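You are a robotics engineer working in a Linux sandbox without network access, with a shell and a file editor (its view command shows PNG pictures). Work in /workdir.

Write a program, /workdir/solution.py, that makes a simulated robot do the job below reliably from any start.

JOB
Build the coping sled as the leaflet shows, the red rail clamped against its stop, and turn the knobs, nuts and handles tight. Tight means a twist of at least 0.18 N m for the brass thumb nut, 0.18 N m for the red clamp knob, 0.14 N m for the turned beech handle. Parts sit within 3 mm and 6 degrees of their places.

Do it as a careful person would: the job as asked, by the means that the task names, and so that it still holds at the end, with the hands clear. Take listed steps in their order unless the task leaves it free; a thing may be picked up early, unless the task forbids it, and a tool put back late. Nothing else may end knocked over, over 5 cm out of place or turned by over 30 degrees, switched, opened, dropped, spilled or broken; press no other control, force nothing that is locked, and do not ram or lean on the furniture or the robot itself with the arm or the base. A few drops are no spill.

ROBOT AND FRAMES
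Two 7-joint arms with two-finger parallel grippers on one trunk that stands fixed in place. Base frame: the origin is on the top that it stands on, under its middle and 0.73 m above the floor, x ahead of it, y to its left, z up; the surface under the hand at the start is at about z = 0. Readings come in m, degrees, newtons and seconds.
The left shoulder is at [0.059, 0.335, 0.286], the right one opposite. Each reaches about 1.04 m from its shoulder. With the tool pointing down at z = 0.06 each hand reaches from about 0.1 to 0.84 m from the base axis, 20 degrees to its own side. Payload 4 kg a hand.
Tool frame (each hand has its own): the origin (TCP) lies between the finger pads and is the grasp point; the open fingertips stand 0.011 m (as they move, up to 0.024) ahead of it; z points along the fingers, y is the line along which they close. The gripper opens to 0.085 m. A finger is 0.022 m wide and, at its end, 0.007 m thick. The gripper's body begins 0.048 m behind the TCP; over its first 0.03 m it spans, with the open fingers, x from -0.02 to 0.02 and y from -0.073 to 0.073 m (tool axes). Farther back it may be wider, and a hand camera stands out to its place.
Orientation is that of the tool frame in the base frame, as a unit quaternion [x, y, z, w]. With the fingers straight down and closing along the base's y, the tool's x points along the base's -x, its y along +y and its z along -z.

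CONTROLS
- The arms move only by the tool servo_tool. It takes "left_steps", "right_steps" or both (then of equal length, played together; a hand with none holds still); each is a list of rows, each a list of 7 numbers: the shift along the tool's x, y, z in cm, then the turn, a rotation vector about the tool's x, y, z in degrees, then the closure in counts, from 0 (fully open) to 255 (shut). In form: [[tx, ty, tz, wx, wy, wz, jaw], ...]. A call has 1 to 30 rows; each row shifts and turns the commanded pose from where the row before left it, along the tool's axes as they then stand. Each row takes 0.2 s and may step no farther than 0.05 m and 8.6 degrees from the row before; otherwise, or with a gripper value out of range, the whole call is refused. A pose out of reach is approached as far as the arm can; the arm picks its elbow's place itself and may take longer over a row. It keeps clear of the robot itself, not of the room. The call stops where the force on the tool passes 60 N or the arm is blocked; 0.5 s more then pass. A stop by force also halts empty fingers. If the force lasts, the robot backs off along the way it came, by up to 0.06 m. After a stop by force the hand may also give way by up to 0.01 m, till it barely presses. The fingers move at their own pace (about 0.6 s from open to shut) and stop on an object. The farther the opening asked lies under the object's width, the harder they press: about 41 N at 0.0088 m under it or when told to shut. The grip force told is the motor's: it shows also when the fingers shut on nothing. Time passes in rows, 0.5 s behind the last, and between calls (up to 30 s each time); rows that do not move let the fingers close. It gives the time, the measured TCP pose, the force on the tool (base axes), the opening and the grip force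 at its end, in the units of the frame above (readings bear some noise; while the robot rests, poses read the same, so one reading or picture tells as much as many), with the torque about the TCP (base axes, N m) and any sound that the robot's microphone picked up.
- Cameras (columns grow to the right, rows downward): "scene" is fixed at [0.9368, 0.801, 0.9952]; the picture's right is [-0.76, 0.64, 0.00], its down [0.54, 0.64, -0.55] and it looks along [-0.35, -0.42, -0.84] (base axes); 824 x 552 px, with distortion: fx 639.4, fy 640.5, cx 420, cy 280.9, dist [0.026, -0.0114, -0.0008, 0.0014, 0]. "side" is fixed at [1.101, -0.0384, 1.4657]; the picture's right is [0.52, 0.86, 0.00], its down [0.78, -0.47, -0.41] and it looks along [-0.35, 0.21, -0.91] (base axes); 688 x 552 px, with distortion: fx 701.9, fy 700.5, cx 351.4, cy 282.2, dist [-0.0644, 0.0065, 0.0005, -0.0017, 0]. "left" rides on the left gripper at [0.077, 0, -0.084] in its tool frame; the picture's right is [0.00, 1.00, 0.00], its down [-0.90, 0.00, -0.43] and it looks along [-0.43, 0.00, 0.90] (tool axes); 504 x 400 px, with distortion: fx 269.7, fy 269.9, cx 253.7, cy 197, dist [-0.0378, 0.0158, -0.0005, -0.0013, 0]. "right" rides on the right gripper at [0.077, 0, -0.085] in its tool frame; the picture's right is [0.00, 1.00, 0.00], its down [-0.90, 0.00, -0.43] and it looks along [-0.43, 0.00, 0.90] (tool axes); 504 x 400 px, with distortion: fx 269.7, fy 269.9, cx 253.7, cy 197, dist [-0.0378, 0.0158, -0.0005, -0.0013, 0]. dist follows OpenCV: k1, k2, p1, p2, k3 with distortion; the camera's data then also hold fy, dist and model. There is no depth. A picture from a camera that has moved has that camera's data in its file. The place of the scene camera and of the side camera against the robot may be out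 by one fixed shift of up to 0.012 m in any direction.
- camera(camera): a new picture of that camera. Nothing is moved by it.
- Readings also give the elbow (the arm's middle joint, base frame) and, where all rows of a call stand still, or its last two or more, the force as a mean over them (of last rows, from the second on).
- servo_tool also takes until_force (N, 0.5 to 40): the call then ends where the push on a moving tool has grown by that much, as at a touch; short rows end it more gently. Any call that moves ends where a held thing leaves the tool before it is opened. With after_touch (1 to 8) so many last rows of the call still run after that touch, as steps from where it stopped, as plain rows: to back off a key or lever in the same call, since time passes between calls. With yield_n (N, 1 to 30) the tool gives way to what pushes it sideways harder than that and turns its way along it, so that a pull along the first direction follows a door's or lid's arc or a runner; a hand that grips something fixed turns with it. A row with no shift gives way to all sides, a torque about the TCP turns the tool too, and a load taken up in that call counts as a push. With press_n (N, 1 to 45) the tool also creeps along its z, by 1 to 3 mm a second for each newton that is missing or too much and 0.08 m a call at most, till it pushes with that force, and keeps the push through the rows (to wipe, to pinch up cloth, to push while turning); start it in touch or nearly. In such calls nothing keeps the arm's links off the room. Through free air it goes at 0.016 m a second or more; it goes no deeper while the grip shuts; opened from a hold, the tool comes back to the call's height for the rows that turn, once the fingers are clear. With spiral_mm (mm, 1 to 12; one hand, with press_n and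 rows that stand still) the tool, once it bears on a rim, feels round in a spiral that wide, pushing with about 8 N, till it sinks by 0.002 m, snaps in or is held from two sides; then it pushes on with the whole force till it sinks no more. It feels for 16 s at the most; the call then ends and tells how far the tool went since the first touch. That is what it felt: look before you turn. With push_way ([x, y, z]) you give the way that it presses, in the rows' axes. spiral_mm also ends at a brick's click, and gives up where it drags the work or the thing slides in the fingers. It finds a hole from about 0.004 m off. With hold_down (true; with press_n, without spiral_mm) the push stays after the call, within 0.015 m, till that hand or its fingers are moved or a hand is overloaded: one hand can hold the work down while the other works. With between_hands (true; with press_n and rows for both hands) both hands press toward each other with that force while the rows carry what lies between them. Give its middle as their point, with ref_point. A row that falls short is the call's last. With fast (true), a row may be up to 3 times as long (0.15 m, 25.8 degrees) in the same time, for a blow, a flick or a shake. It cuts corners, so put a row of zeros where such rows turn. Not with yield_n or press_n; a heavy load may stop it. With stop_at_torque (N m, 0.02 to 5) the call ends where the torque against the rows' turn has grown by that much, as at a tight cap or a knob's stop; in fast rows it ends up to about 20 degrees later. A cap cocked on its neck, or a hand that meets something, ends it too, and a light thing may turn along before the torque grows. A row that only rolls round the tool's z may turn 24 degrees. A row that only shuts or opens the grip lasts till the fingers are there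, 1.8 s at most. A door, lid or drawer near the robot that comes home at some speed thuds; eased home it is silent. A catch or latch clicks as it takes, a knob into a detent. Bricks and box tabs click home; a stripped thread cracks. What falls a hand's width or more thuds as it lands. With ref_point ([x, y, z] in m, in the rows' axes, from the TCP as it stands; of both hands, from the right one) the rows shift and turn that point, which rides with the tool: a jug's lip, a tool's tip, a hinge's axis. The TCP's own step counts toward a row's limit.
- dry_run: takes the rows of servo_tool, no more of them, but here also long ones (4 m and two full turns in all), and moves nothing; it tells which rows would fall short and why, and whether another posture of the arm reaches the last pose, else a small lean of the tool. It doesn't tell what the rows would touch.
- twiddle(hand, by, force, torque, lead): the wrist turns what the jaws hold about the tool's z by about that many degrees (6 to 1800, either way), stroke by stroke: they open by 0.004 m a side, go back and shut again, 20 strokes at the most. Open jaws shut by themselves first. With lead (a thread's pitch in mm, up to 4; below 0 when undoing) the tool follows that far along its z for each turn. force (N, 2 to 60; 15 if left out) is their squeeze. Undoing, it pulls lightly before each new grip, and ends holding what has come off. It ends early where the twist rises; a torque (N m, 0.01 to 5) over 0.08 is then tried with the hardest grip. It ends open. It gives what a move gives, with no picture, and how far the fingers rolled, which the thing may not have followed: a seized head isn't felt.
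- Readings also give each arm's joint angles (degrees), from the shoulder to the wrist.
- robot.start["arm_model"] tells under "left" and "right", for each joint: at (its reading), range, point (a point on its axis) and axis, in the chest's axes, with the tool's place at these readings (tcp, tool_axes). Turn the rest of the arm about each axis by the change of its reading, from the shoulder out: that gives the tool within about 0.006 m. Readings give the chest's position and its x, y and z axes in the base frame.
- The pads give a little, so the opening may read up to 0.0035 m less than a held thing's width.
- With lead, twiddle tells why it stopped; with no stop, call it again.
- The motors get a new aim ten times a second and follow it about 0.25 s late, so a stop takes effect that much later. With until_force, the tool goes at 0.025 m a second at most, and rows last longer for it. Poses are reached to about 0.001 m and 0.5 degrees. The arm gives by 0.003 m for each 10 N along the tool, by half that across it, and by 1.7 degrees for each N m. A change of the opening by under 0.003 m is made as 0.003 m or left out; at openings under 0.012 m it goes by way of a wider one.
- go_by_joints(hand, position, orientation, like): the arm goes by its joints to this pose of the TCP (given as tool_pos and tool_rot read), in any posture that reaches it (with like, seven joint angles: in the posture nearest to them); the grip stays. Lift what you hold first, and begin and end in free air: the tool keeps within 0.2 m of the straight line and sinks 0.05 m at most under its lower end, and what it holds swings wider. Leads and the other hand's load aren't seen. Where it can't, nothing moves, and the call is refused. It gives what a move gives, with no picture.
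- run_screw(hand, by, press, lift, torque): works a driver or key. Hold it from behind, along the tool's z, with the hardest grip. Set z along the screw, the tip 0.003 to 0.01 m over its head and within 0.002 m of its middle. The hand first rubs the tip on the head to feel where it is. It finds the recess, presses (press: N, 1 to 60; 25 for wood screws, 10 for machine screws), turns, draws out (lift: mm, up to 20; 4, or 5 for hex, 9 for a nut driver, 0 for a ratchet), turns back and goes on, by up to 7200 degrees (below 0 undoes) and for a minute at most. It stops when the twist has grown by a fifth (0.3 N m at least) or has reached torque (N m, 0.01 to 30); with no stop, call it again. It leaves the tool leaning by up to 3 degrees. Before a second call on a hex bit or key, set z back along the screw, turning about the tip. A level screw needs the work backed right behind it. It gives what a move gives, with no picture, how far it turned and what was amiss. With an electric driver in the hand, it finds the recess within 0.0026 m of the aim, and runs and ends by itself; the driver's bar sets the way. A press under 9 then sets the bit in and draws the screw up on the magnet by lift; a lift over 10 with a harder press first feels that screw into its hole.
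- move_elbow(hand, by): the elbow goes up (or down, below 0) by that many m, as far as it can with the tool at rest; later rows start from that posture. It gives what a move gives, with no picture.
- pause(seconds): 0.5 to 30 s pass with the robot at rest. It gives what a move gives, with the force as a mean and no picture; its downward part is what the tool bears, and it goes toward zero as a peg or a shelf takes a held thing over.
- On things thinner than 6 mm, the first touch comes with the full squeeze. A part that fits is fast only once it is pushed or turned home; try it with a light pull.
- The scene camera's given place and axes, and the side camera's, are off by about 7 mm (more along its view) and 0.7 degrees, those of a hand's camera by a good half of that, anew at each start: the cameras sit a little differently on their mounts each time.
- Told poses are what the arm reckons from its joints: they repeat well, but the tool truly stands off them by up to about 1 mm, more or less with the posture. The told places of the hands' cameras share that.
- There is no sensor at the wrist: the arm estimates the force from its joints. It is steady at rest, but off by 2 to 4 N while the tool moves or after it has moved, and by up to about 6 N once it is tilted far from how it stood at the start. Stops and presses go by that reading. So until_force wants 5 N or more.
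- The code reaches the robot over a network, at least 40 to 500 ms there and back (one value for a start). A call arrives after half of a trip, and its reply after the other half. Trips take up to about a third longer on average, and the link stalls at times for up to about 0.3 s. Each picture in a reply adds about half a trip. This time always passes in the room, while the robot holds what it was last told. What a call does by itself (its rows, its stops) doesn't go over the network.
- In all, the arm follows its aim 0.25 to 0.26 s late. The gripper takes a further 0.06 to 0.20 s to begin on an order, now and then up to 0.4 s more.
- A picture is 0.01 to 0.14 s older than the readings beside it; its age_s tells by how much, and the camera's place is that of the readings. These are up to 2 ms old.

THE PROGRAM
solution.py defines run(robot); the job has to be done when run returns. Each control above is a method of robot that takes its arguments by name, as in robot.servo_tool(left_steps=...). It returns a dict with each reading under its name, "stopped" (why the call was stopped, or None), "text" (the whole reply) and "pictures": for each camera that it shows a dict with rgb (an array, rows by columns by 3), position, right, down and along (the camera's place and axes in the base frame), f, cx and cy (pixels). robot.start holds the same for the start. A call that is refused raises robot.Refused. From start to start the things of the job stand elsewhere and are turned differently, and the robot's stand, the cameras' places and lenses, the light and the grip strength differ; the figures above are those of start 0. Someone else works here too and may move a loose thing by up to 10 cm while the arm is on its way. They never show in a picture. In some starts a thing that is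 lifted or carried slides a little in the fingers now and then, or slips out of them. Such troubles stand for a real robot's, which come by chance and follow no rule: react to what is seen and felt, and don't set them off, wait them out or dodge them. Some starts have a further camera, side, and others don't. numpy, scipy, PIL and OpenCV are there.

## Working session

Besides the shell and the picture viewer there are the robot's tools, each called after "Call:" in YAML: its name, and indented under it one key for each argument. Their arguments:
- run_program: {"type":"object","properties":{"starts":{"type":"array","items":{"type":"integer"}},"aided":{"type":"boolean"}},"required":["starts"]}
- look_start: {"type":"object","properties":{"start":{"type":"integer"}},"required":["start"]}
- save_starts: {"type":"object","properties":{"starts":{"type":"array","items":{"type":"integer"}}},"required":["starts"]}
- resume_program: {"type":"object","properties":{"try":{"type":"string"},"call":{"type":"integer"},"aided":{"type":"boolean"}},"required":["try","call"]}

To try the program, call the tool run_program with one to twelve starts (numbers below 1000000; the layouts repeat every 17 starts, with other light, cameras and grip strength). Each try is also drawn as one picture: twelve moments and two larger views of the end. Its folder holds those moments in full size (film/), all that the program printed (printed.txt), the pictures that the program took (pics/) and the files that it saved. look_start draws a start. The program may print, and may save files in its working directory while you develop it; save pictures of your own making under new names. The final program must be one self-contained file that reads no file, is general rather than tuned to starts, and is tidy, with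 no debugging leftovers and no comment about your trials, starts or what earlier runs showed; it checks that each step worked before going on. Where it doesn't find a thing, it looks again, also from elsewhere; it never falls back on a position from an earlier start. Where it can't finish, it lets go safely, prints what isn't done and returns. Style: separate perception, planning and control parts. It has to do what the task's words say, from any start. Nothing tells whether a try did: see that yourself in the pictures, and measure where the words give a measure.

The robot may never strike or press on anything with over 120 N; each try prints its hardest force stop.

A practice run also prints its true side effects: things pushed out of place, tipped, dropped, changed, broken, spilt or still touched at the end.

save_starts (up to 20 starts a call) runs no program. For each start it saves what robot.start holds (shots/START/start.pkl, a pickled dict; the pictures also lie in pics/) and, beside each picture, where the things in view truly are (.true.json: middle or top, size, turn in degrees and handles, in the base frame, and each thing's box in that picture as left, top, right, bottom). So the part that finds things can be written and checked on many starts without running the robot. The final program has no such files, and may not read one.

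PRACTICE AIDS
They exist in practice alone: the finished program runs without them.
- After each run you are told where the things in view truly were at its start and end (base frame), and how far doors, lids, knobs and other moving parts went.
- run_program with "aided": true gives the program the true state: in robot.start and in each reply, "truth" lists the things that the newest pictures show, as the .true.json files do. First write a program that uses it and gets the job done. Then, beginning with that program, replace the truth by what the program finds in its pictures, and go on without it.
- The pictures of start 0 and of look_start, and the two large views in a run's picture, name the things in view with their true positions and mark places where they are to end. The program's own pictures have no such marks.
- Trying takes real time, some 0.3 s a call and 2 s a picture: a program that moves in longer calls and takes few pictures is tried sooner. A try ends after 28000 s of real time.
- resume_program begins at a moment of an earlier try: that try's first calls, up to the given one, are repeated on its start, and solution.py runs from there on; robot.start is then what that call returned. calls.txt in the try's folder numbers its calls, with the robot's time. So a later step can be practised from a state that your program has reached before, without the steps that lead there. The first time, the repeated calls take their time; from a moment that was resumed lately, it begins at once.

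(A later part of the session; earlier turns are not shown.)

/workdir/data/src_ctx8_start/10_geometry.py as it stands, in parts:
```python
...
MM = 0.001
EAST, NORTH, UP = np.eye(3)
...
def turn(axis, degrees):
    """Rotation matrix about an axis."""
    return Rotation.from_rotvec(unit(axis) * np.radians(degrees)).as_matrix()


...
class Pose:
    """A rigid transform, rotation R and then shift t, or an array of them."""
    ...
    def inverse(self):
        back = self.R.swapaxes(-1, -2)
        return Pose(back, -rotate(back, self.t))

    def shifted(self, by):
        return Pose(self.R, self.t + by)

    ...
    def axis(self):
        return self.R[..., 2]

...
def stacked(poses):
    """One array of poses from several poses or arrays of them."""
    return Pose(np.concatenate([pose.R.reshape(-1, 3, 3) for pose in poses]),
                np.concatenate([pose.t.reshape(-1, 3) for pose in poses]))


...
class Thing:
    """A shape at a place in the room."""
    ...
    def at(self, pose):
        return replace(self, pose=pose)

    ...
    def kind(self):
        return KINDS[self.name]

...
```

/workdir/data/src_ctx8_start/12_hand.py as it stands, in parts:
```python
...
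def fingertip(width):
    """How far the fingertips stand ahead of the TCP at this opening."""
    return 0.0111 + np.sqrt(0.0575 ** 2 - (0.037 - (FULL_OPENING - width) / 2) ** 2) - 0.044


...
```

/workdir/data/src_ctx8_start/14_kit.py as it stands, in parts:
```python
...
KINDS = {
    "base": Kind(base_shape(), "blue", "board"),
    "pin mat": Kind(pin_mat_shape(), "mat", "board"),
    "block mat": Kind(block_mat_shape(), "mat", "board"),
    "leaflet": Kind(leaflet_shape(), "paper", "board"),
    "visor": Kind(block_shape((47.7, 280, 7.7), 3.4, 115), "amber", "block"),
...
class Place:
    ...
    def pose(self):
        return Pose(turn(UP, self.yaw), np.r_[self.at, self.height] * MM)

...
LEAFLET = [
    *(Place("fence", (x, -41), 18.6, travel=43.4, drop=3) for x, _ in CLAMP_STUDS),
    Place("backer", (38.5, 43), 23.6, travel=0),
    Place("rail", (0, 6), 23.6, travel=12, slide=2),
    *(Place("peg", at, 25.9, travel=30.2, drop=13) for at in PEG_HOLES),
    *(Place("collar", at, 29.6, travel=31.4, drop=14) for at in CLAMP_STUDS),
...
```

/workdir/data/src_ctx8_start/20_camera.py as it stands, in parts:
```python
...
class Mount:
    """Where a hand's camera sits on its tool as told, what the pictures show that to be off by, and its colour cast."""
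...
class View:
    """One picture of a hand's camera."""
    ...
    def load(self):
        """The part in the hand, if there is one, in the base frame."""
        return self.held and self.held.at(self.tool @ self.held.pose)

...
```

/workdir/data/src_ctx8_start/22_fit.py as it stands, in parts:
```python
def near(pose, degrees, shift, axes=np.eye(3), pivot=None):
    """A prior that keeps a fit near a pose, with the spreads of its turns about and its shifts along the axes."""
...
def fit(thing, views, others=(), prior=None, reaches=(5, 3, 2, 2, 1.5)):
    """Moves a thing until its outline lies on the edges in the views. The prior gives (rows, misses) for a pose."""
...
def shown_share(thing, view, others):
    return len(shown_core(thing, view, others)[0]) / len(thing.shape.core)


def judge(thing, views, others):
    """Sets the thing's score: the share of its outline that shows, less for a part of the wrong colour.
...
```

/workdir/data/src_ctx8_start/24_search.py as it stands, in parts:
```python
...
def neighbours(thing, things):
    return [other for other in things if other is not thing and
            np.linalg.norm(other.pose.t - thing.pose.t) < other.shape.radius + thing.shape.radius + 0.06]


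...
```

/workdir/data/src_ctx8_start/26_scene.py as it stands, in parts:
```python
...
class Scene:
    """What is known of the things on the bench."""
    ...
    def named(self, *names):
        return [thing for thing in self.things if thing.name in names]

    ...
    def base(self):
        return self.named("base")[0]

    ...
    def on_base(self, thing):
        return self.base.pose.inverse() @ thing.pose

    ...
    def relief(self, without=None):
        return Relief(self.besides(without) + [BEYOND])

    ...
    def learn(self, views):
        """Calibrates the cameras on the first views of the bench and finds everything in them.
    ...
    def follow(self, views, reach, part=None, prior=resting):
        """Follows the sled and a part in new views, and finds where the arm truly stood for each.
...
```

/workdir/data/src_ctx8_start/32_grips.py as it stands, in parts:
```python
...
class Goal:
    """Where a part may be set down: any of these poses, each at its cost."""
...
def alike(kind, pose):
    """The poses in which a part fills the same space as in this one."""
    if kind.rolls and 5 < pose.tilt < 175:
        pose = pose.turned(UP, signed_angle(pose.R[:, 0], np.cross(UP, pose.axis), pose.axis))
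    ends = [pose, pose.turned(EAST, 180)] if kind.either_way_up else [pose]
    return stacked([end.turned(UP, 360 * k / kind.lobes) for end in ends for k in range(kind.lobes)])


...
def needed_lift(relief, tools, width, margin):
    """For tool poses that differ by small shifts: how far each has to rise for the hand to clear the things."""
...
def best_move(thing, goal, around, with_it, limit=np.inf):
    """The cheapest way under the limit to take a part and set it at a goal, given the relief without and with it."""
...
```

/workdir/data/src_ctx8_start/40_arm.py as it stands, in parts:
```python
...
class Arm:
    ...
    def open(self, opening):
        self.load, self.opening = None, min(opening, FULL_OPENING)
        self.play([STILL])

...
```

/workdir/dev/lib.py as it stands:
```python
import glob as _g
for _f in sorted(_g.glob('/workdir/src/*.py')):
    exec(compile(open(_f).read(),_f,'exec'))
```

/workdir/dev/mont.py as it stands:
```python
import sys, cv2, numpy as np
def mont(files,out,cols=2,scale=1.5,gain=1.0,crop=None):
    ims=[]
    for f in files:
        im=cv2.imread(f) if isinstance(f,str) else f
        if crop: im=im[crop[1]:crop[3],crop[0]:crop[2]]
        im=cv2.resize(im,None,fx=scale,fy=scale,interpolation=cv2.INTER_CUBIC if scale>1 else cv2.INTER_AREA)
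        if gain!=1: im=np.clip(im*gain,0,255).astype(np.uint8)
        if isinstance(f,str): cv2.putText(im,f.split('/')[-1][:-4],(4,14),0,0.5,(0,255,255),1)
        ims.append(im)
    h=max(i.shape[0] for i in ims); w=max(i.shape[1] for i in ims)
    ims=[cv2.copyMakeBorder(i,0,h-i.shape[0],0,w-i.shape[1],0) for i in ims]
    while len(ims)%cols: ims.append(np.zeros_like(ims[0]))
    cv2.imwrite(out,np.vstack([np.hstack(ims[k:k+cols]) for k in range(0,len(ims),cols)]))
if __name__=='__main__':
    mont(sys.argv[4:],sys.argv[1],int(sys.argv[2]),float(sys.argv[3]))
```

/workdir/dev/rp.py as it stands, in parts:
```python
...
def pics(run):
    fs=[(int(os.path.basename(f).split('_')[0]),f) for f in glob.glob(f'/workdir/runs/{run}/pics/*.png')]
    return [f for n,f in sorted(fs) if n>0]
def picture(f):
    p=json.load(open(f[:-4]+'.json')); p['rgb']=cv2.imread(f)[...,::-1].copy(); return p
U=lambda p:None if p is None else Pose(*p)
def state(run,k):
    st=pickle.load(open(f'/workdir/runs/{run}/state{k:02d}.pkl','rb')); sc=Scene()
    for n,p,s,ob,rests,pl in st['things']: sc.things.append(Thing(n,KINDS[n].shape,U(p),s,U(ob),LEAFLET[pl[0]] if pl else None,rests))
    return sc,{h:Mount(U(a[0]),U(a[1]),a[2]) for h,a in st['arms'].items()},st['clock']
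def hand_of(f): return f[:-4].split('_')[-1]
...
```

```bash
cd /workdir; sed -n 1,140p src/10_geometry.py
```

```text
# ======================================================================================================================
# Geometry
# ======================================================================================================================

MM = 0.001
EAST, NORTH, UP = np.eye(3)


def unit(v):
    v = np.asarray(v, float)
    return v / (np.linalg.norm(v, axis=-1, keepdims=True) + 1e-12)


def turn(axis, degrees):
    """Rotation matrix about an axis."""
    return Rotation.from_rotvec(unit(axis) * np.radians(degrees)).as_matrix()


def angle_between(a, b):
    return np.degrees(np.arctan2(np.linalg.norm(np.cross(a, b), axis=-1), np.sum(a * b, axis=-1)))


def swing(a, b):
    """The shortest rotation that takes direction a to direction b."""
    axis = np.cross(a, b)
    if np.linalg.norm(axis) < 1e-9:
        axis = np.cross(a, EAST if abs(a[0]) < 0.9 else NORTH)
    return turn(axis, angle_between(a, b))


def wrap(degrees):
    return (degrees + 180) % 360 - 180


def heading(v):
    return np.degrees(np.arctan2(v[1], v[0]))


def signed_angle(a, b, axis):
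    return np.degrees(np.arctan2((np.cross(a, b) * axis).sum(-1), (a * b).sum(-1)))


def rotate(R, v):
    return (R @ np.asarray(v, float)[..., None])[..., 0]


class Pose:
    """A rigid transform, rotation R and then shift t, or an array of them."""

    def __init__(self, R=np.eye(3), t=(0, 0, 0)):
        self.R, self.t = np.asarray(R, float), np.asarray(t, float)

    def __matmul__(self, other):
        return Pose(self.R @ other.R, rotate(self.R, other.t) + self.t)

    def __getitem__(self, index):
        return Pose(self.R[index], self.t[index])

    def __call__(self, points):
        return np.asarray(points) @ self.R.T + self.t

    def local(self, points):
        return (np.asarray(points) - self.t) @ self.R

    def inverse(self):
        back = self.R.swapaxes(-1, -2)
        return Pose(back, -rotate(back, self.t))

    def shifted(self, by):
        return Pose(self.R, self.t + by)

    def turned(self, axis, degrees):
        """Turned about one of its own axes."""
        return Pose(self.R @ turn(axis, degrees), self.t)

    def nudged(self, step):
        """Turned about its own origin by step[:3] (radians) and shifted by step[3:], both in the outer frame."""
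        return Pose(Rotation.from_rotvec(step[..., :3]).as_matrix() @ self.R, self.t + step[..., 3:])

    def step_from(self, other):
        """The nudge that takes the other pose to this one."""
        return np.r_[Rotation.from_matrix(self.R @ other.R.T).as_rotvec(), self.t - other.t]

    @property
    def axis(self):
        return self.R[..., 2]

    @property
    def tilt(self):
        return angle_between(self.axis, UP)


def stacked(poses):
    """One array of poses from several poses or arrays of them."""
    return Pose(np.concatenate([pose.R.reshape(-1, 3, 3) for pose in poses]),
                np.concatenate([pose.t.reshape(-1, 3) for pose in poses]))


def pointing_down(position, yaw):
    """A tool pose with the fingers straight down and the camera on the side that the yaw points to."""
    return Pose(turn(UP, yaw) @ turn(EAST, 180), position)


class Solid:
    """A convex piece of a shape."""

    def __init__(self, corners):
        hull = ConvexHull(corners)
        self.corners, self.triangles = corners[hull.vertices], corners[hull.simplices]
        self.planes = np.unique(hull.equations.round(6), axis=0)
        self.centre = (self.corners.min(0) + self.corners.max(0)) / 2
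        self.radius = np.linalg.norm(self.corners - self.centre, axis=1).max()

    def distance(self, points):
        """How far the points lie outside (below 0: inside); never more than the true distance."""
        return (points @ self.planes[:, :3].T + self.planes[:, 3]).max(-1)

    def surface(self, spacing):
        """Points spread over the solid's surface, its corners and edges before all others."""
        edges, faces = [self.corners], []
        for triangle in self.triangles:
            count = int(np.linalg.norm(triangle - np.roll(triangle, 1, 0), axis=1).max() / spacing * 2) + 1
            a, b = np.triu_indices(count + 1)
            shares = np.c_[a, b - a, count - b] / count
            edges.append(shares[shares.min(1) == 0] @ triangle)
            faces.append(shares @ triangle)
        points = np.vstack(edges + faces)
        first = np.unique((points / spacing).round(), axis=0, return_index=True)[1]
        return points[np.union1d(first, np.arange(len(self.corners)))]

    def hides(self, points, eye, shrink):
        """Which points the solid, made smaller by shrink, hides from the eye."""
        start = points @ self.planes[:, :3].T + self.planes[:, 3] + shrink
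        rate = (eye - points) @ self.planes[:, :3].T
        cross = -start / np.where(np.abs(rate) < 1e-9, 1e-9, rate)
        enter = np.where(rate < 0, cross, 0).max(1)
        leave = np.where(rate >= 0, cross, 1).min(1)
        return enter < leave
```

```bash
cd /workdir; ls runs/022_start47/pics | tr '\n' ' ' | head -c 2500; echo; sed -n 240,300p runs/022_start47/calls.txt; python3 dev/mont.py /tmp/m.png 3 1.2 runs/024_start47/pics/{302,304,307,309,311,313}_left.png
```

```text
000_left.json 000_left.png 000_right.json 000_right.png 000_scene.json 000_scene.png 000_side.json 000_side.png 004_right.json 004_right.png 006_right.json 006_right.png 009_right.json 009_right.png 011_right.json 011_right.png 015_right.json 015_right.png 017_right.json 017_right.png 022_left.json 022_left.png 024_left.json 024_left.png 027_left.json 027_left.png 029_left.json 029_left.png 032_left.json 032_left.png 034_left.json 034_left.png 037_left.json 037_left.png 039_left.json 039_left.png 042_left.json 042_left.png 045_left.json 045_left.png 056_left.json 056_left.png 060_left.json 060_left.png 071_left.json 071_left.png 075_right.json 075_right.png 086_right.json 086_right.png 089_right.json 089_right.png 100_right.json 100_right.png 102_right.json 102_right.png 113_right.json 113_right.png 116_right.json 116_right.png 125_right.json 125_right.png 129_left.json 129_left.png 139_left.json 139_left.png 143_left.json 143_left.png 154_left.json 154_left.png 156_left.json 156_left.png 166_left.json 166_left.png 169_left.json 169_left.png 179_left.json 179_left.png 181_left.json 181_left.png 191_left.json 191_left.png 194_left.json 194_left.png 204_left.json 204_left.png 207_left.json 207_left.png 216_left.json 216_left.png 220_left.json 220_left.png 229_left.json 229_left.png 232_left.json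 232_left.png 241_left.json 241_left.png 245_left.json 245_left.png 254_left.json 254_left.png 256_left.json 256_left.png 266_left.json 266_left.png 269_left.json 269_left.png 280_left.json 280_left.png 282_left.json 282_left.png 292_left.json 292_left.png 295_left.json 295_left.png 333_left.json 333_left.png 335_left.json 335_left.png 345_left.json 345_left.png 352_left.json 352_left.png 354_left.json 354_left.png 356_left.json 356_left.png 358_left.json 358_left.png 362_left.json 362_left.png 365_left.json 365_left.png 374_left.json 374_left.png 382_left.json 382_left.png 384_left.json 384_left.png 394_left.json 394_left.png 397_left.json 397_left.png 438_left.json 438_left.png 440_left.json 440_left.png 449_left.json 449_left.png 452_left.json 452_left.png 461_left.json 461_left.png 463_left.json 463_left.png 473_left.json 473_left.png 476_left.json 476_left.png 485_left.json 485_left.png 487_left.json 487_left.png 497_left.json 497_left.png 500_left.json 500_left.png 509_left.json 509_left.png 511_left.json 511_left.png 520_left.json 520_left.png 523_left.json 523_left.png 533_left.json 533_left.png 535_left.json 535_left.png 544_left.json 544_left.png 547_left.js
240 421.6 s servo_tool
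241 423.0 s servo_tool
242 424.2 s servo_tool
243 424.5 s camera
244 429.5 s servo_tool
245 429.8 s camera
246 431.2 s servo_tool
247 435.2 s servo_tool
248 436.5 s servo_tool
249 437.7 s servo_tool
250 438.9 s servo_tool
251 440.3 s servo_tool
252 441.9 s servo_tool
253 444.9 s servo_tool
254 445.2 s camera
255 446.7 s servo_tool
256 449.1 s servo_tool
257 449.4 s camera
258 450.9 s servo_tool
259 452.1 s servo_tool
260 453.3 s servo_tool
261 455.2 s servo_tool
262 457.7 s servo_tool
263 463.1 s servo_tool
264 468.0 s servo_tool
265 473.4 s servo_tool
266 477.6 s servo_tool
267 483.2 s servo_tool
268 487.4 s servo_tool
269 492.7 s servo_tool
270 496.9 s servo_tool
271 502.5 s servo_tool
272 506.8 s servo_tool
273 512.2 s servo_tool
274 516.5 s servo_tool
275 522.0 s servo_tool
276 528.2 s servo_tool
277 533.8 s servo_tool
278 538.0 s servo_tool
279 543.6 s servo_tool
280 546.8 s servo_tool
281 550.4 s servo_tool
282 551.4 s servo_tool
283 552.4 s servo_tool
284 553.4 s servo_tool
285 554.4 s servo_tool
286 555.4 s servo_tool
287 557.5 s servo_tool
288 559.0 s servo_tool
289 560.2 s servo_tool
290 563.2 s move_elbow
291 563.5 s camera
292 567.8 s servo_tool
293 568.1 s camera
294 569.6 s servo_tool
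295 574.0 s servo_tool
296 575.2 s servo_tool
297 576.4 s servo_tool
298 577.6 s servo_tool
299 579.2 s servo_tool
300 581.0 s servo_tool
```

View /tmp/m.png

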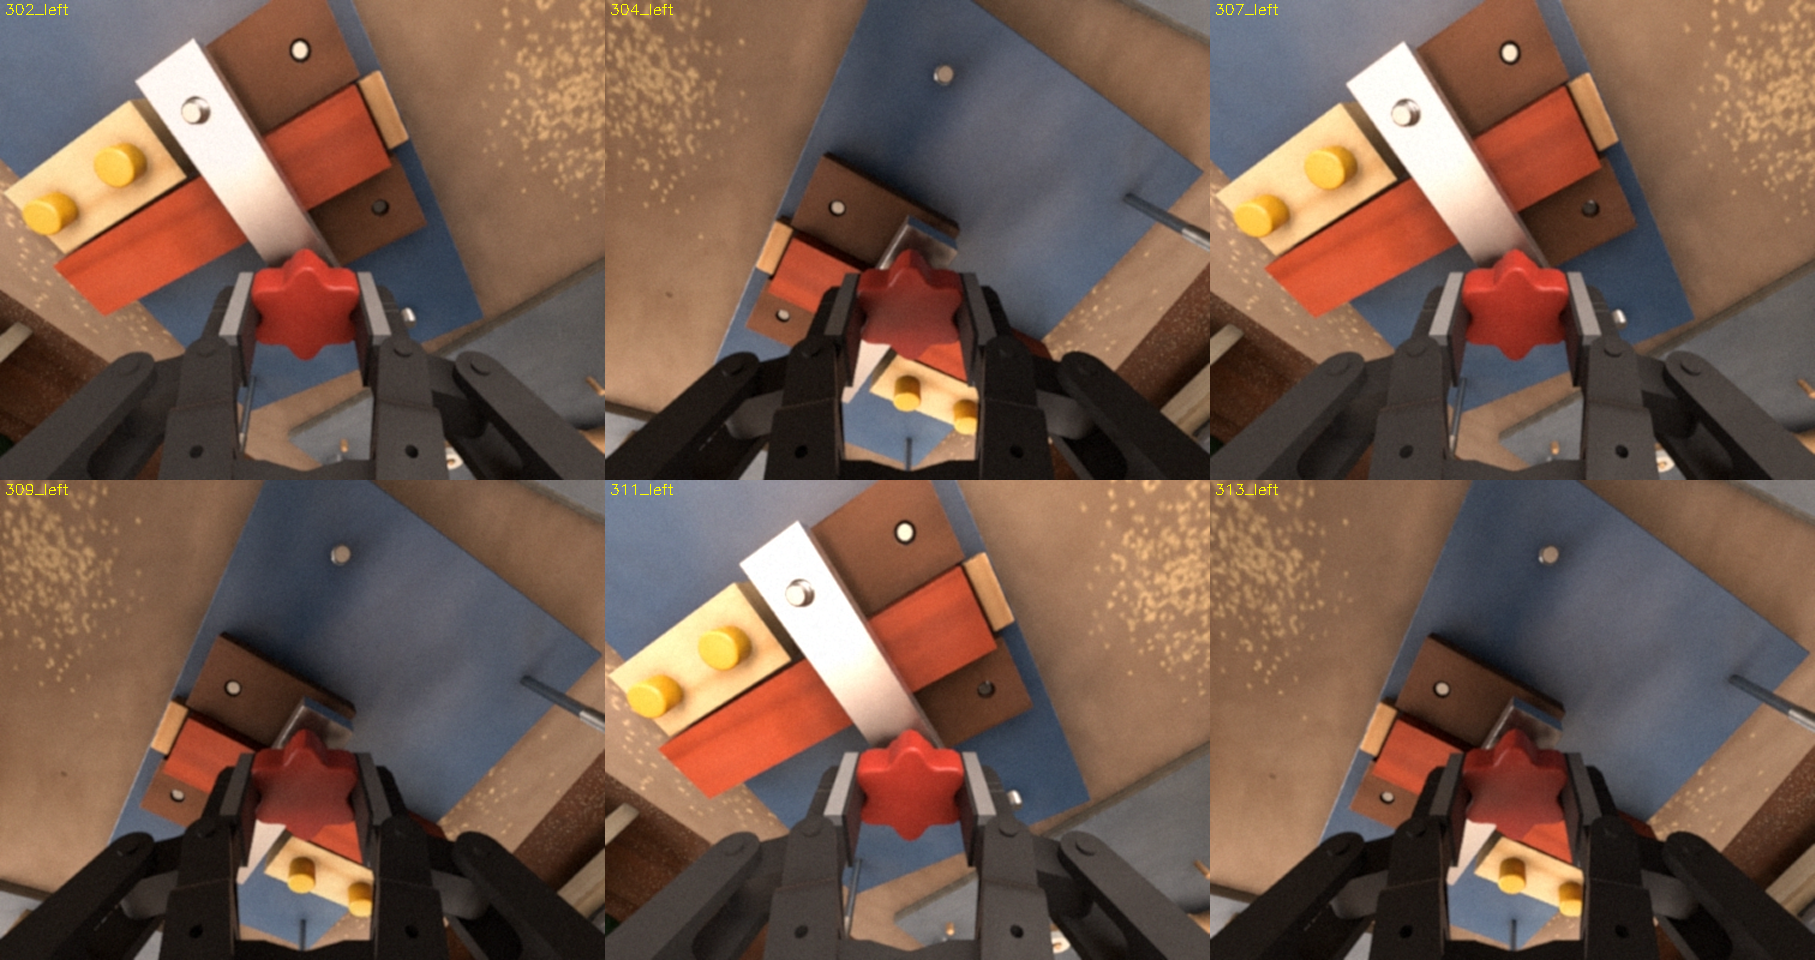

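```bash
cd /workdir/dev; export OMP_NUM_THREADS=1 OPENBLAS_NUM_THREADS=1; head -20 draw.py; cat > r47c.py <<'E'
from rp import *
import copy
run='022_start47'; P=pics(run)
st=pickle.load(open('/workdir/runs/019_start30/state00.pkl','rb'))
mounts={h:Mount(U(a[0])) for h,a in st['arms'].items()}
views=[View(picture(f),mounts[hand_of(f)],0.085,None) for f in P[:15]]
sc=Scene(); sc.learn(views)
sc.things=[t for t in sc.things if t.kind.form=='board']
for p in LEAFLET[:9]: sc.things.append(Thing(p.name,KINDS[p.name].shape,sc.base.pose@p.pose,1,p.pose,p))
rail=sc.named('rail')[0]; place=rail.place
num=lambda f:int(os.path.basename(f).split('_')[0])
Q=[f for f in pics('024_start47') if num(f)>=302]
def gap(views):
    sc.follow(views,0.04)
    out=[]
    others=neighbours(rail,sc.things)
    for y0 in (0,2,4):
        start=rail.at(sc.base.pose@place.pose.shifted(y0*MM*NORTH))
        s=fit(start,views,others,near(start.pose,(0.2,0.2,3),(0.004,0.004,0.0002)),(4,3,2,1.5)); judge(s,views,others)
        out.append((round(s.score,2),(sc.on_base(s).t*1000).round(1).tolist()))
    return out
for fs in [[f] for f in P if 230<num(f)<300]+[[f] for f in Q[:6]]+[Q[:2],Q[2:4],Q[4:6],Q[-4:-2]]:
    vs=[View(picture(f),mounts['left'],0.038,None) for f in fs]
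    print([num(f) for f in fs],gap(vs),'share',[round(shown_share(rail,v,neighbours(rail,sc.things)),2) for v in vs])
E
python3 r47c.py
```

```text
from lib import *
import pickle, json, glob
NAME={'sled base':'base','amber visor':'visor','red trial rail':'rail','pine backer block':'backer','clamp bar':'bar','walnut fence block':'fence','yellow locking peg':'peg','black collar':'collar','visor pillar':'pillar','nylon washer':'washer','brass thumb nut':'nut'}
def overlay(view,things,scale=2,others=None,gain=1.0,label=False):
    im=cv2.resize(np.clip(view.smooth*gain,0,255).astype(np.uint8),None,fx=scale,fy=scale,interpolation=cv2.INTER_CUBIC)
    for t in things:
        e=find_edges(t,view,[o for o in (things if others is None else others) if o is not t],2)
        uv=(view.project(e.points)+0.5)*scale-0.5
        good=e.clearness*np.exp(-e.offsets**2/2)
        for (u,v),g in zip(uv,good): cv2.circle(im,(int(round(u*8)),int(round(v*8))),8 if scale>1 else 5,(0,255,0) if g>0.4 else (255,0,255),-1,cv2.LINE_AA,3)
        if label and len(uv): cv2.putText(im,f'{t.name[:4]}{t.score:.2f}',(int(uv[:,0].min()),int(uv[:,1].min())-3),0,0.4,(255,255,0),1)
    return im
def patch(view,things,centre,half=40,scale=3,gain=1.0,others=None):
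    im=overlay(view,things,scale,others=others,gain=gain); u,v=(view.project(centre)*scale).astype(int); h=half*scale
    im=cv2.copyMakeBorder(im,h,h,h,h,0); u=int(np.clip(u,0,504*scale)); v=int(np.clip(v,0,400*scale))
    return im[v:v+2*h,u:u+2*h]
def tile(ims,cols):
    ims=list(ims); h=max(i.shape[0] for i in ims); w=max(i.shape[1] for i in ims)
    ims=[cv2.copyMakeBorder(i,0,h-i.shape[0],0,w-i.shape[1],0) for i in ims]
    while len(ims)%cols: ims.append(np.zeros_like(ims[0]))
[232] [(np.float64(0.0), [0.0, 6.0, 23.6]), (np.float64(0.0), [0.0, 8.0, 23.6]), (np.float64(0.0), [0.0, 10.0, 23.6])] share [0.0]
[241] [(np.float64(0.79), [0.1, 6.1, 23.6]), (np.float64(0.78), [0.1, 6.1, 23.6]), (np.float64(0.52), [0.1, 9.8, 23.6])] share [0.78]
[245] [(np.float64(0.77), [0.2, 6.0, 23.6]), (np.float64(0.77), [0.2, 6.1, 23.6]), (np.float64(0.5), [0.1, 10.0, 23.6])] share [0.74]
[254] [(np.float64(0.77), [0.1, 6.0, 23.6]), (np.float64(0.77), [0.1, 6.0, 23.6]), (np.float64(0.51), [0.1, 10.1, 23.6])] share [0.78]
[256] [(np.float64(0.0), [-0.0, 6.0, 23.6]), (np.float64(0.0), [0.0, 8.0, 23.6]), (np.float64(0.0), [0.0, 10.0, 23.6])] share [0.0]
[266] [(np.float64(0.69), [-0.1, 6.2, 23.6]), (np.float64(0.69), [-0.1, 6.2, 23.6]), (np.float64(0.46), [-0.1, 10.2, 23.6])] share [0.82]
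[269] [(np.float64(0.67), [-0.2, 6.1, 23.6]), (np.float64(0.68), [-0.2, 6.2, 23.6]), (np.float64(0.42), [-0.2, 10.3, 23.6])] share [0.82]
[280] [(np.float64(0.77), [-0.2, 6.2, 23.6]), (np.float64(0.77), [-0.2, 6.3, 23.6]), (np.float64(0.52), [-0.2, 10.7, 23.6])] share [0.82]
[282] [(np.float64(0.0), [0.0, 6.0, 23.6]), (np.float64(0.0), [0.0, 8.0, 23.6]), (np.float64(0.0), [0.0, 10.0, 23.6])] share [0.0]
[292] [(np.float64(0.64), [0.0, 6.5, 23.6]), (np.float64(0.63), [0.1, 8.0, 23.6]), (np.float64(0.65), [0.1, 11.0, 23.6])] share [0.74]
[295] [(np.float64(0.59), [0.0, 6.4, 23.6]), (np.float64(0.59), [0.1, 8.9, 23.6]), (np.float64(0.61), [0.1, 9.7, 23.6])] share [0.62]
[302] [(np.float64(0.54), [-0.2, 7.2, 23.6]), (np.float64(0.56), [-0.1, 7.3, 23.6]), (np.float64(0.67), [-0.1, 9.1, 23.7])] share [0.84]
[304] [(np.float64(0.53), [-0.2, 7.1, 23.6]), (np.float64(0.53), [-0.2, 7.2, 23.6]), (np.float64(0.56), [-0.3, 8.9, 23.6])] share [0.24]
[307] [(np.float64(0.56), [-0.1, 7.1, 23.6]), (np.float64(0.71), [-0.1, 8.9, 23.7]), (np.float64(0.72), [-0.0, 8.9, 23.7])] share [0.84]
[309] [(np.float64(0.53), [-0.3, 7.1, 23.6]), (np.float64(0.53), [-0.3, 7.2, 23.6]), (np.float64(0.53), [-0.3, 8.9, 23.6])] share [0.24]
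[311] [(np.float64(0.56), [-0.1, 7.0, 23.6]), (np.float64(0.71), [-0.1, 8.8, 23.7]), (np.float64(0.71), [-0.1, 8.8, 23.7])] share [0.84]
[313] [(np.float64(0.52), [-0.2, 7.1, 23.6]), (np.float64(0.52), [-0.2, 7.2, 23.6]), (np.float64(0.55), [-0.2, 8.9, 23.6])] share [0.24]
[302, 304] [(np.float64(0.56), [-0.1, 7.1, 23.6]), (np.float64(0.67), [-0.2, 8.9, 23.6]), (np.float64(0.67), [-0.2, 8.9, 23.6])] share [0.84, 0.24]
[307, 309] [(np.float64(0.56), [-0.1, 7.0, 23.6]), (np.float64(0.65), [-0.1, 8.8, 23.6]), (np.float64(0.64), [-0.1, 8.9, 23.6])] share [0.84, 0.24]
[311, 313] [(np.float64(0.55), [-0.1, 7.0, 23.6]), (np.float64(0.67), [-0.1, 8.8, 23.6]), (np.float64(0.67), [-0.1, 9.0, 23.6])] share [0.84, 0.24]
[344, 349] [(np.float64(0.49), [0.2, 6.9, 23.6]), (np.float64(0.64), [0.2, 9.0, 23.6]), (np.float64(0.64), [0.2, 9.0, 23.6])] share [0.7, 0.7]
```

```bash
cd /workdir; export OMP_NUM_THREADS=1 OPENBLAS_NUM_THREADS=1; for r in runs/01[6789]_* runs/020_* runs/023_*; do echo -n "$(basename $r): "; grep -h "tight with" $r/log.txt 2>/dev/null | awk '{printf "%s/%s ",$3,$8}'; echo; done; cat > dev/hold1.py <<'E'
from rp import *
import time
for run in sorted(os.path.basename(r) for r in glob.glob('/workdir/runs/0[12]*') if os.path.exists(r+'/state09.pkl') and int(os.path.basename(r)[:3])>=16):
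    sc,mounts,_=state(run,9)
    kp=LEAFLET[9]; rp=LEAFLET[3]
    knob=sc.named('knob')[0]; knob.pose=sc.base.pose@kp.pose.shifted(0.007*UP)
    rail=sc.named('rail')[0]; rail.place=None; rail.pose=sc.base.pose@rp.pose.shifted(0.003*NORTH)
    poses=alike(rail.kind,rail.pose); t=time.time()
    goal=Goal(poses[poses.tilt<90],place=rp,base=sc.base.pose)
    m=best_move(rail,goal,sc.relief(rail),sc.relief())
    if m:
        tool=sc.base.pose.inverse()@m.end@m.grip
        print(run,m.hand,'cost %.1f'%m.cost,'tool',(tool.t*1000).round(0),'axis',tool.axis.round(2),'w',m.width,m.take_gap,m.leave_gap,m.drop,'same',np.allclose(m.start.R,m.end.R),'%.1fs'%(time.time()-t))
    else: print(run,None)
E
cd dev; python3 hold1.py
```

```text
016_start1: 
016_start2: 
016_start3: 
016_start4: 
017_start5: 
017_start6: 
017_start7: 
017_start8: 
018_start26: -29/1.1 -39/-0.1 -200/-4.3 -160/-4.3 -26/3.5 -51/1.4 
018_start27: -35/1.4 -35/1.4 -80/-4.0 -81/-4.3 -7/5.5 -3/5.1 
018_start28: -32/0.3 -29/1.1 -215/-4.2 -312/-4.4 -72/0.3 
018_start29: -31/0.5 -40/1.0 -121/-5.2 -150/-4.4 -50/1.3 -16/8.8 
019_start30: -39/1.0 -31/3.0 -98/-4.5 -99/-3.6 -96/-0.9 -192/1.3 
019_start31: -48/-1.3 -52/-3.0 -101/-5.0 -91/-0.8 -96/-1.8 
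019_start32: -34/-0.1 -30/2.2 -95/-4.9 -109/-4.6 -19/4.0 
019_start33: -28/0.3 -38/-0.1 -128/-4.6 -93/-3.6 -52/0.9 -78/0.8 
020_start36: -37/0.4 -34/1.7 -136/-5.0 -96/-5.3 -84/-0.4 -115/-2.1 
020_start37: -36/0.5 -30/0.5 -79/-5.8 -65/-4.6 -5/5.8 -7/4.6 
020_start39: -46/-1.8 -27/3.0 -83/-4.8 -121/-4.9 -26/9.1 -27/4.0 
020_start40: -35/0.9 -31/2.8 -576/-4.5 -204/-3.1 -11/4.9 -64/2.9 
023_start31: -222/-3.9 
023_start37: -94/-4.1 -936/-4.1 
023_start49: -136/-4.5 
016_start1 None
016_start2 None
016_start3 None
016_start4 None
017_start6 None
017_start7 None
017_start8 None
018_start26 None
018_start27 None
018_start28 None
018_start29 None
019_start30 None
019_start31 None
019_start32 None
019_start33 None
020_start36 None
020_start37 None
020_start39 None
020_start40 None
```

```bash
cd /workdir/dev; export OMP_NUM_THREADS=1 OPENBLAS_NUM_THREADS=1; cat ../src/12_hand.py; sed -n '/^class Relief/,/^class /p' ../src/10_geometry.py; cat ../src/30_routes.py; cat > hold2.py <<'E'
from rp import *
run='019_start30'
for withknob in (0,1):
    sc,mounts,_=state(run,9)
    kp=LEAFLET[9]; rp=LEAFLET[3]
    if withknob: knob=sc.named('knob')[0]; knob.pose=sc.base.pose@kp.pose.shifted(0.007*UP)
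    rail=sc.named('rail')[0]; rail.place=None; rail.pose=sc.base.pose@rp.pose.shifted(0.003*NORTH)
    rel=sc.relief(rail)
    for y in (-48,-54,-60,-66,-72,84):
      row=[]
      for lean in (-30,-15,0,15,30):
        w=0.0361
        R=turn(EAST,lean)@turn(UP,90)@turn(EAST,180)
        tip=np.array([0,y,26])*MM
        tool=sc.base.pose@Pose(R,tip-fingertip(w)*R[:,2])
        row.append([round(1000*float(needed_lift(rel,stacked([tool]),w+2*g,m)[0]),1) for g,m in ((0.004,4),(0.002,1))])
      print(withknob,y,row)
E
python3 hold2.py
```

```text
FULL_OPENING = 0.0851
PAD = np.array([0.0219, 0.0067, 0.0374])  # a finger pad's size along the tool's x, y and z


def fingertip(width):
    """How far the fingertips stand ahead of the TCP at this opening."""
    return 0.0111 + np.sqrt(0.0575 ** 2 - (0.037 - (FULL_OPENING - width) / 2) ** 2) - 0.044


@functools.lru_cache(64)
def finger_shape(width):
    """In the tool's frame: the two pads, their backs, the inner and the outer links, and the palm."""
    inner, tip, pad = width / 2 / MM, fingertip(width) / MM, PAD / MM
    shape = Shape(spacing=2.0)
    for side in (-1, 1):
        shape.box(pad, (0, side * (inner + pad[1] / 2), tip - pad[2] / 2))
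    back = [(inner + 7, tip - 1), (inner + 12, tip - 10), (inner + 15, tip - 38), (inner + 7, tip - 38)]
    inner_link = [(inner + 2, tip - 40), (inner + 13, tip - 40), (inner + 16, tip - 50), (20, -82), (6, -80)]
    outer_link = [(inner + 13, tip - 40), (inner + 30, tip - 47), (inner + 33, tip - 56), (62, -68), (70, -90),
                  (20, -85)]
    for section, half in ((back, 7.5), (inner_link, 19.5), (outer_link, 14)):
        for side in (-1, 1):
            shape.add_solid([(x, side * y, z) for y, z in section for x in (-half, half)])
    return shape.add_block((-31, 31), (-38, 38), (-64, -100))


def wrist_shape():
    """In the tool's frame: the hand behind its fingers, with both cameras' housings."""
    shape = Shape().cylinder(40, -250, -92).add_block((-20, 20), (-20, 20), (-47, -70))
    shape.add_block((-55, -30), (-19, 19), (-78, -124)).add_block((36, 75), (-47, 47), (-134, -172))
    return shape.add_block((60, 97), (-24, 24), (-78, -122)).add_block((36, 62), (-15, 15), (-102, -126))


@functools.lru_cache(64)
def hand_points(width):
    """Points on the fingers' ends, on their links and on the rest of the hand, each with the margin (mm) it adds."""
    solids = finger_shape(width).solids
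    groups = ((solids[:4], 0.004, 0), (solids[4:], 0.007, 3), (wrist_shape().solids, 0.012, 6))
    return [(np.vstack([solid.surface(spacing) for solid in group]), margin) for group, spacing, margin in groups]
class Relief:
    """The height of the highest thing over each square millimetre of the bench."""
    CORNER, CELLS = np.array([0.1, -0.6]), np.array([750, 1500])

    def __init__(self, things, plates_only=False):
        self.plates_only = plates_only  # of each thing only its first solid
        self.maps = {0: np.zeros(self.CELLS, np.float32)}
        for thing in things:
            for solid in thing.shape.solids[:1 if plates_only else None]:
                self.paint(solid, thing.pose)

    def cells(self, points):
        return np.rint((points[..., :2] - self.CORNER) / MM).astype(np.int32).clip(0, self.CELLS - 1)

    def paint(self, solid, pose):
        cells = self.cells(pose(solid.corners))
        low, high = cells.min(0), cells.max(0) + 1
        xs, ys = (self.CORNER[k] + np.arange(low[k], high[k]) * MM for k in (0, 1))
        top, bottom = np.full((len(xs), len(ys)), 1.0), np.full((len(xs), len(ys)), -1.0)
        for (a, b, c), offset in zip(solid.planes[:, :3] @ pose.R.T, solid.planes[:, 3]):
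            level = (np.dot((a, b, c), pose.t) - offset - a * xs[:, None] - b * ys) / np.copysign(max(abs(c), 1e-6), c)
            if np.signbit(c):
                bottom = np.maximum(bottom, level)
            else:
                top = np.minimum(top, level)
        patch = self.maps[0][low[0]:high[0], low[1]:high[1]]
        patch[:] = np.where(top >= bottom, np.maximum(patch, top), patch)

    def height(self, points, margin=0):
        """The greatest height within so many millimetres of each point."""
        if margin not in self.maps:
            form = cv2.MORPH_ELLIPSE if margin < 10 else cv2.MORPH_RECT
            self.maps[margin] = cv2.dilate(self.maps[0], cv2.getStructuringElement(form, (2 * margin + 1,) * 2))
        cells = self.cells(points)
        return self.maps[margin][cells[..., 0], cells[..., 1]]

    def lift(self, points, margin, gap):
        """How far a set of points (the last axis but one) has to rise to keep the margin aside and the gap below."""
        return (self.height(points, margin) - points[..., 2]).max(-1) + gap

    def ball_height(self, points, radius):
        """How high the middle of a ball of this radius (cm) rests at each point."""
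        if ("ball", radius) not in self.maps:
            coarse = self.maps[0].reshape(self.CELLS[0] // 10, 10, -1, 10).max((1, 3))
            squared = radius ** 2 - (np.mgrid[-radius:radius + 1, -radius:radius + 1] ** 2).sum(0)
            self.maps["ball", radius] = ndimage.grey_dilation(coarse, footprint=squared >= 0,
                                                              structure=0.01 * np.sqrt(squared.clip(0)))
        cells = self.cells(points) // 10
        return self.maps["ball", radius][cells[..., 0], cells[..., 1]]


# ======================================================================================================================
# Planning
# ======================================================================================================================

SHOULDERS = {"left": np.array([0.06, 0.33, 0.286]), "right": np.array([0.06, -0.33, 0.286])}
UPPER_ARM, FOREARM, WRIST = 0.4208, 0.3143, 0.3095
ROLL_LIMIT = 155  # degrees that the last joint may be planned to turn either way
ROW_SHIFT, ROW_TURN = 0.045, 8.3  # the longest step of a row
CARRY_HEIGHT = 0.095  # over every part that stands on a mat


class Posture:
    """How an arm stands, elbow up, for a tool pose or an array of them."""

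    def __init__(self, hand, tool):
        self.shoulder, self.tool, self.wrist = SHOULDERS[hand], tool, tool.t - WRIST * tool.axis
        self.reach = np.linalg.norm(self.wrist - self.shoulder, axis=-1)
        along = unit(self.wrist - self.shoulder)
        side = unit(np.cross(UP, along))
        cosine = (UPPER_ARM ** 2 + self.reach ** 2 - FOREARM ** 2) / (2 * UPPER_ARM * self.reach)
        cosine = cosine.clip(-1, 1)[..., None]
        self.elbow = self.shoulder + UPPER_ARM * (cosine * along + np.sqrt(1 - cosine ** 2) * np.cross(along, side))
        forearm = unit(self.wrist - self.elbow)
        hinge = unit(np.cross(forearm, tool.axis))
        self.twist = signed_angle(side, hinge, forearm)
        self.bend = angle_between(forearm, tool.axis)
        self.roll = signed_angle(hinge, tool.R[..., 1] * -1, tool.axis)

    def strain(self, roll=None):
        """0 for an easy posture, 1 at the limit of reach or of a joint."""
        roll = self.roll if roll is None else roll
        return np.max([(self.reach - 0.67) / 0.053, (0.34 - self.reach) / 0.08, (25 - self.bend) / 13,
                       (self.bend - 97) / 15, (np.abs(self.twist) - 70) / 50,
                       (np.abs(roll) - ROLL_LIMIT + 40) / 40], axis=0).clip(0)

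    def lift(self, relief):
        """How far the arm's links have to rise to clear the things."""
        joints = (self.tool.t - 0.25 * self.tool.axis, self.wrist, self.elbow, self.shoulder)
        points = np.concatenate([np.linspace(a, b, 8, axis=-2) for a, b in zip(joints, joints[1:])], axis=-2)
        return (relief.ball_height(points, 7) - points[..., 2]).max(-1)


def sweep(start, end, full_turns=0, shift=ROW_SHIFT):
    """Poses a row apart along a straight line, the tool's axis swinging the shortest way while it rolls."""
    tipped = swing(start.axis, end.axis)
    tip = Rotation.from_matrix(tipped).as_rotvec()
    roll = np.radians(heading((tipped @ start.R).T @ end.R[:, 0]) + 360 * full_turns)
    rows = max(np.linalg.norm(end.t - start.t) / shift, np.degrees(np.hypot(np.linalg.norm(tip), roll)) / ROW_TURN)
    shares = np.linspace(0, 1, int(rows) + 2)[1:, None]
    return Pose(Rotation.from_rotvec(shares * tip).as_matrix() @ start.R @
                Rotation.from_rotvec(shares * roll * UP).as_matrix(), start.t + shares * (end.t - start.t))


def path_strain(hand, path, roll):
    posture = Posture(hand, path)
    return posture.strain(np.unwrap(np.r_[roll, posture.roll], period=360)[1:]).max()


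def route(hand, start, end, roll):
    """The easiest way between two tool poses for an arm whose last joint stands at roll: straight, or by way of an
    upright pose."""
    middle = (start.t + end.t) / 2
    upright = pointing_down(middle, heading(middle - SHOULDERS[hand]))
    paths = [sweep(start, end, turns) for turns in (0, -1, 1)]
    paths += [stacked([sweep(start, upright, first), sweep(upright, end, second)])
              for first, second in itertools.product((0, -1, 1), repeat=2)]
    return min(paths, key=lambda path: max(path_strain(hand, path, roll), 0.8) + 0.005 * len(path.t))


def clear_heights(hand, path, relief, load):
    """How high the TCP has to be at each pose for the hand, the arm and the load to pass over everything."""
    points = np.vstack([group[::3] for group, _ in hand_points(0.06)] + ([load.pose(load.shape.skin)] if load else []))
    points = points @ path.R.swapaxes(-1, -2) + path.t[:, None]
    lift = np.max([relief.lift(points, 25, 0.012), CARRY_HEIGHT - points[..., 2].min(-1),
                   Posture(hand, path).lift(relief)], axis=0)
    return path.t[:, 2] + lift


def raised(pose, height):
    """The pose, lifted to this height if it is lower."""
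    return pose.shifted(np.maximum(height - pose.t[..., 2], 0)[..., None] * UP)


def flight(hand, start, end, roll, relief, load):
    """Poses from over the start to over the end, as low as is clear of everything."""
    start, end = raised(start, 0.11), raised(end, 0.11)
    path = stacked([start, route(hand, start, end, roll)])
    return raised(path, ndimage.maximum_filter1d(clear_heights(hand, path, relief, load), 3))
0 -48 [[23.3, 19.3], [20.2, 10.7], [-1.7, -1.1], [1.2, 1.7], [4.0, 4.4]]
0 -54 [[13.0, 8.7], [1.2, 1.7], [-1.6, -1.1], [1.2, 1.8], [4.0, 4.4]]
0 -60 [[8.2, 8.7], [1.2, 1.7], [-1.6, -1.1], [1.2, 1.8], [4.0, 4.5]]
0 -66 [[8.2, 4.4], [1.2, 1.7], [-1.6, -1.1], [1.3, 1.8], [4.0, 4.5]]
0 -72 [[4.0, 4.4], [1.2, 1.7], [-1.6, -1.1], [1.0, 0.7], [4.0, 2.5]]
0 84 [[7.2, 7.2], [7.6, 7.9], [8.1, 8.6], [13.5, 11.5], [17.2, 14.2]]
1 -48 [[59.4, 56.9], [56.6, 53.9], [53.8, 54.3], [52.0, 13.6], [50.4, 4.4]]
1 -54 [[56.4, 46.6], [53.3, 37.5], [16.8, 17.3], [1.2, 1.8], [4.0, 4.4]]
1 -60 [[46.1, 36.3], [30.4, 23.7], [16.8, 17.3], [1.2, 1.8], [4.0, 4.5]]
1 -66 [[35.8, 32.5], [23.2, 23.7], [-1.6, -1.1], [1.3, 1.8], [4.0, 4.5]]
1 -72 [[32.0, 32.5], [23.2, 20.7], [-1.6, -1.1], [1.0, 0.7], [4.0, 2.5]]
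1 84 [[7.2, 7.2], [7.6, 7.9], [8.1, 8.6], [13.5, 11.5], [17.2, 14.2]]
```

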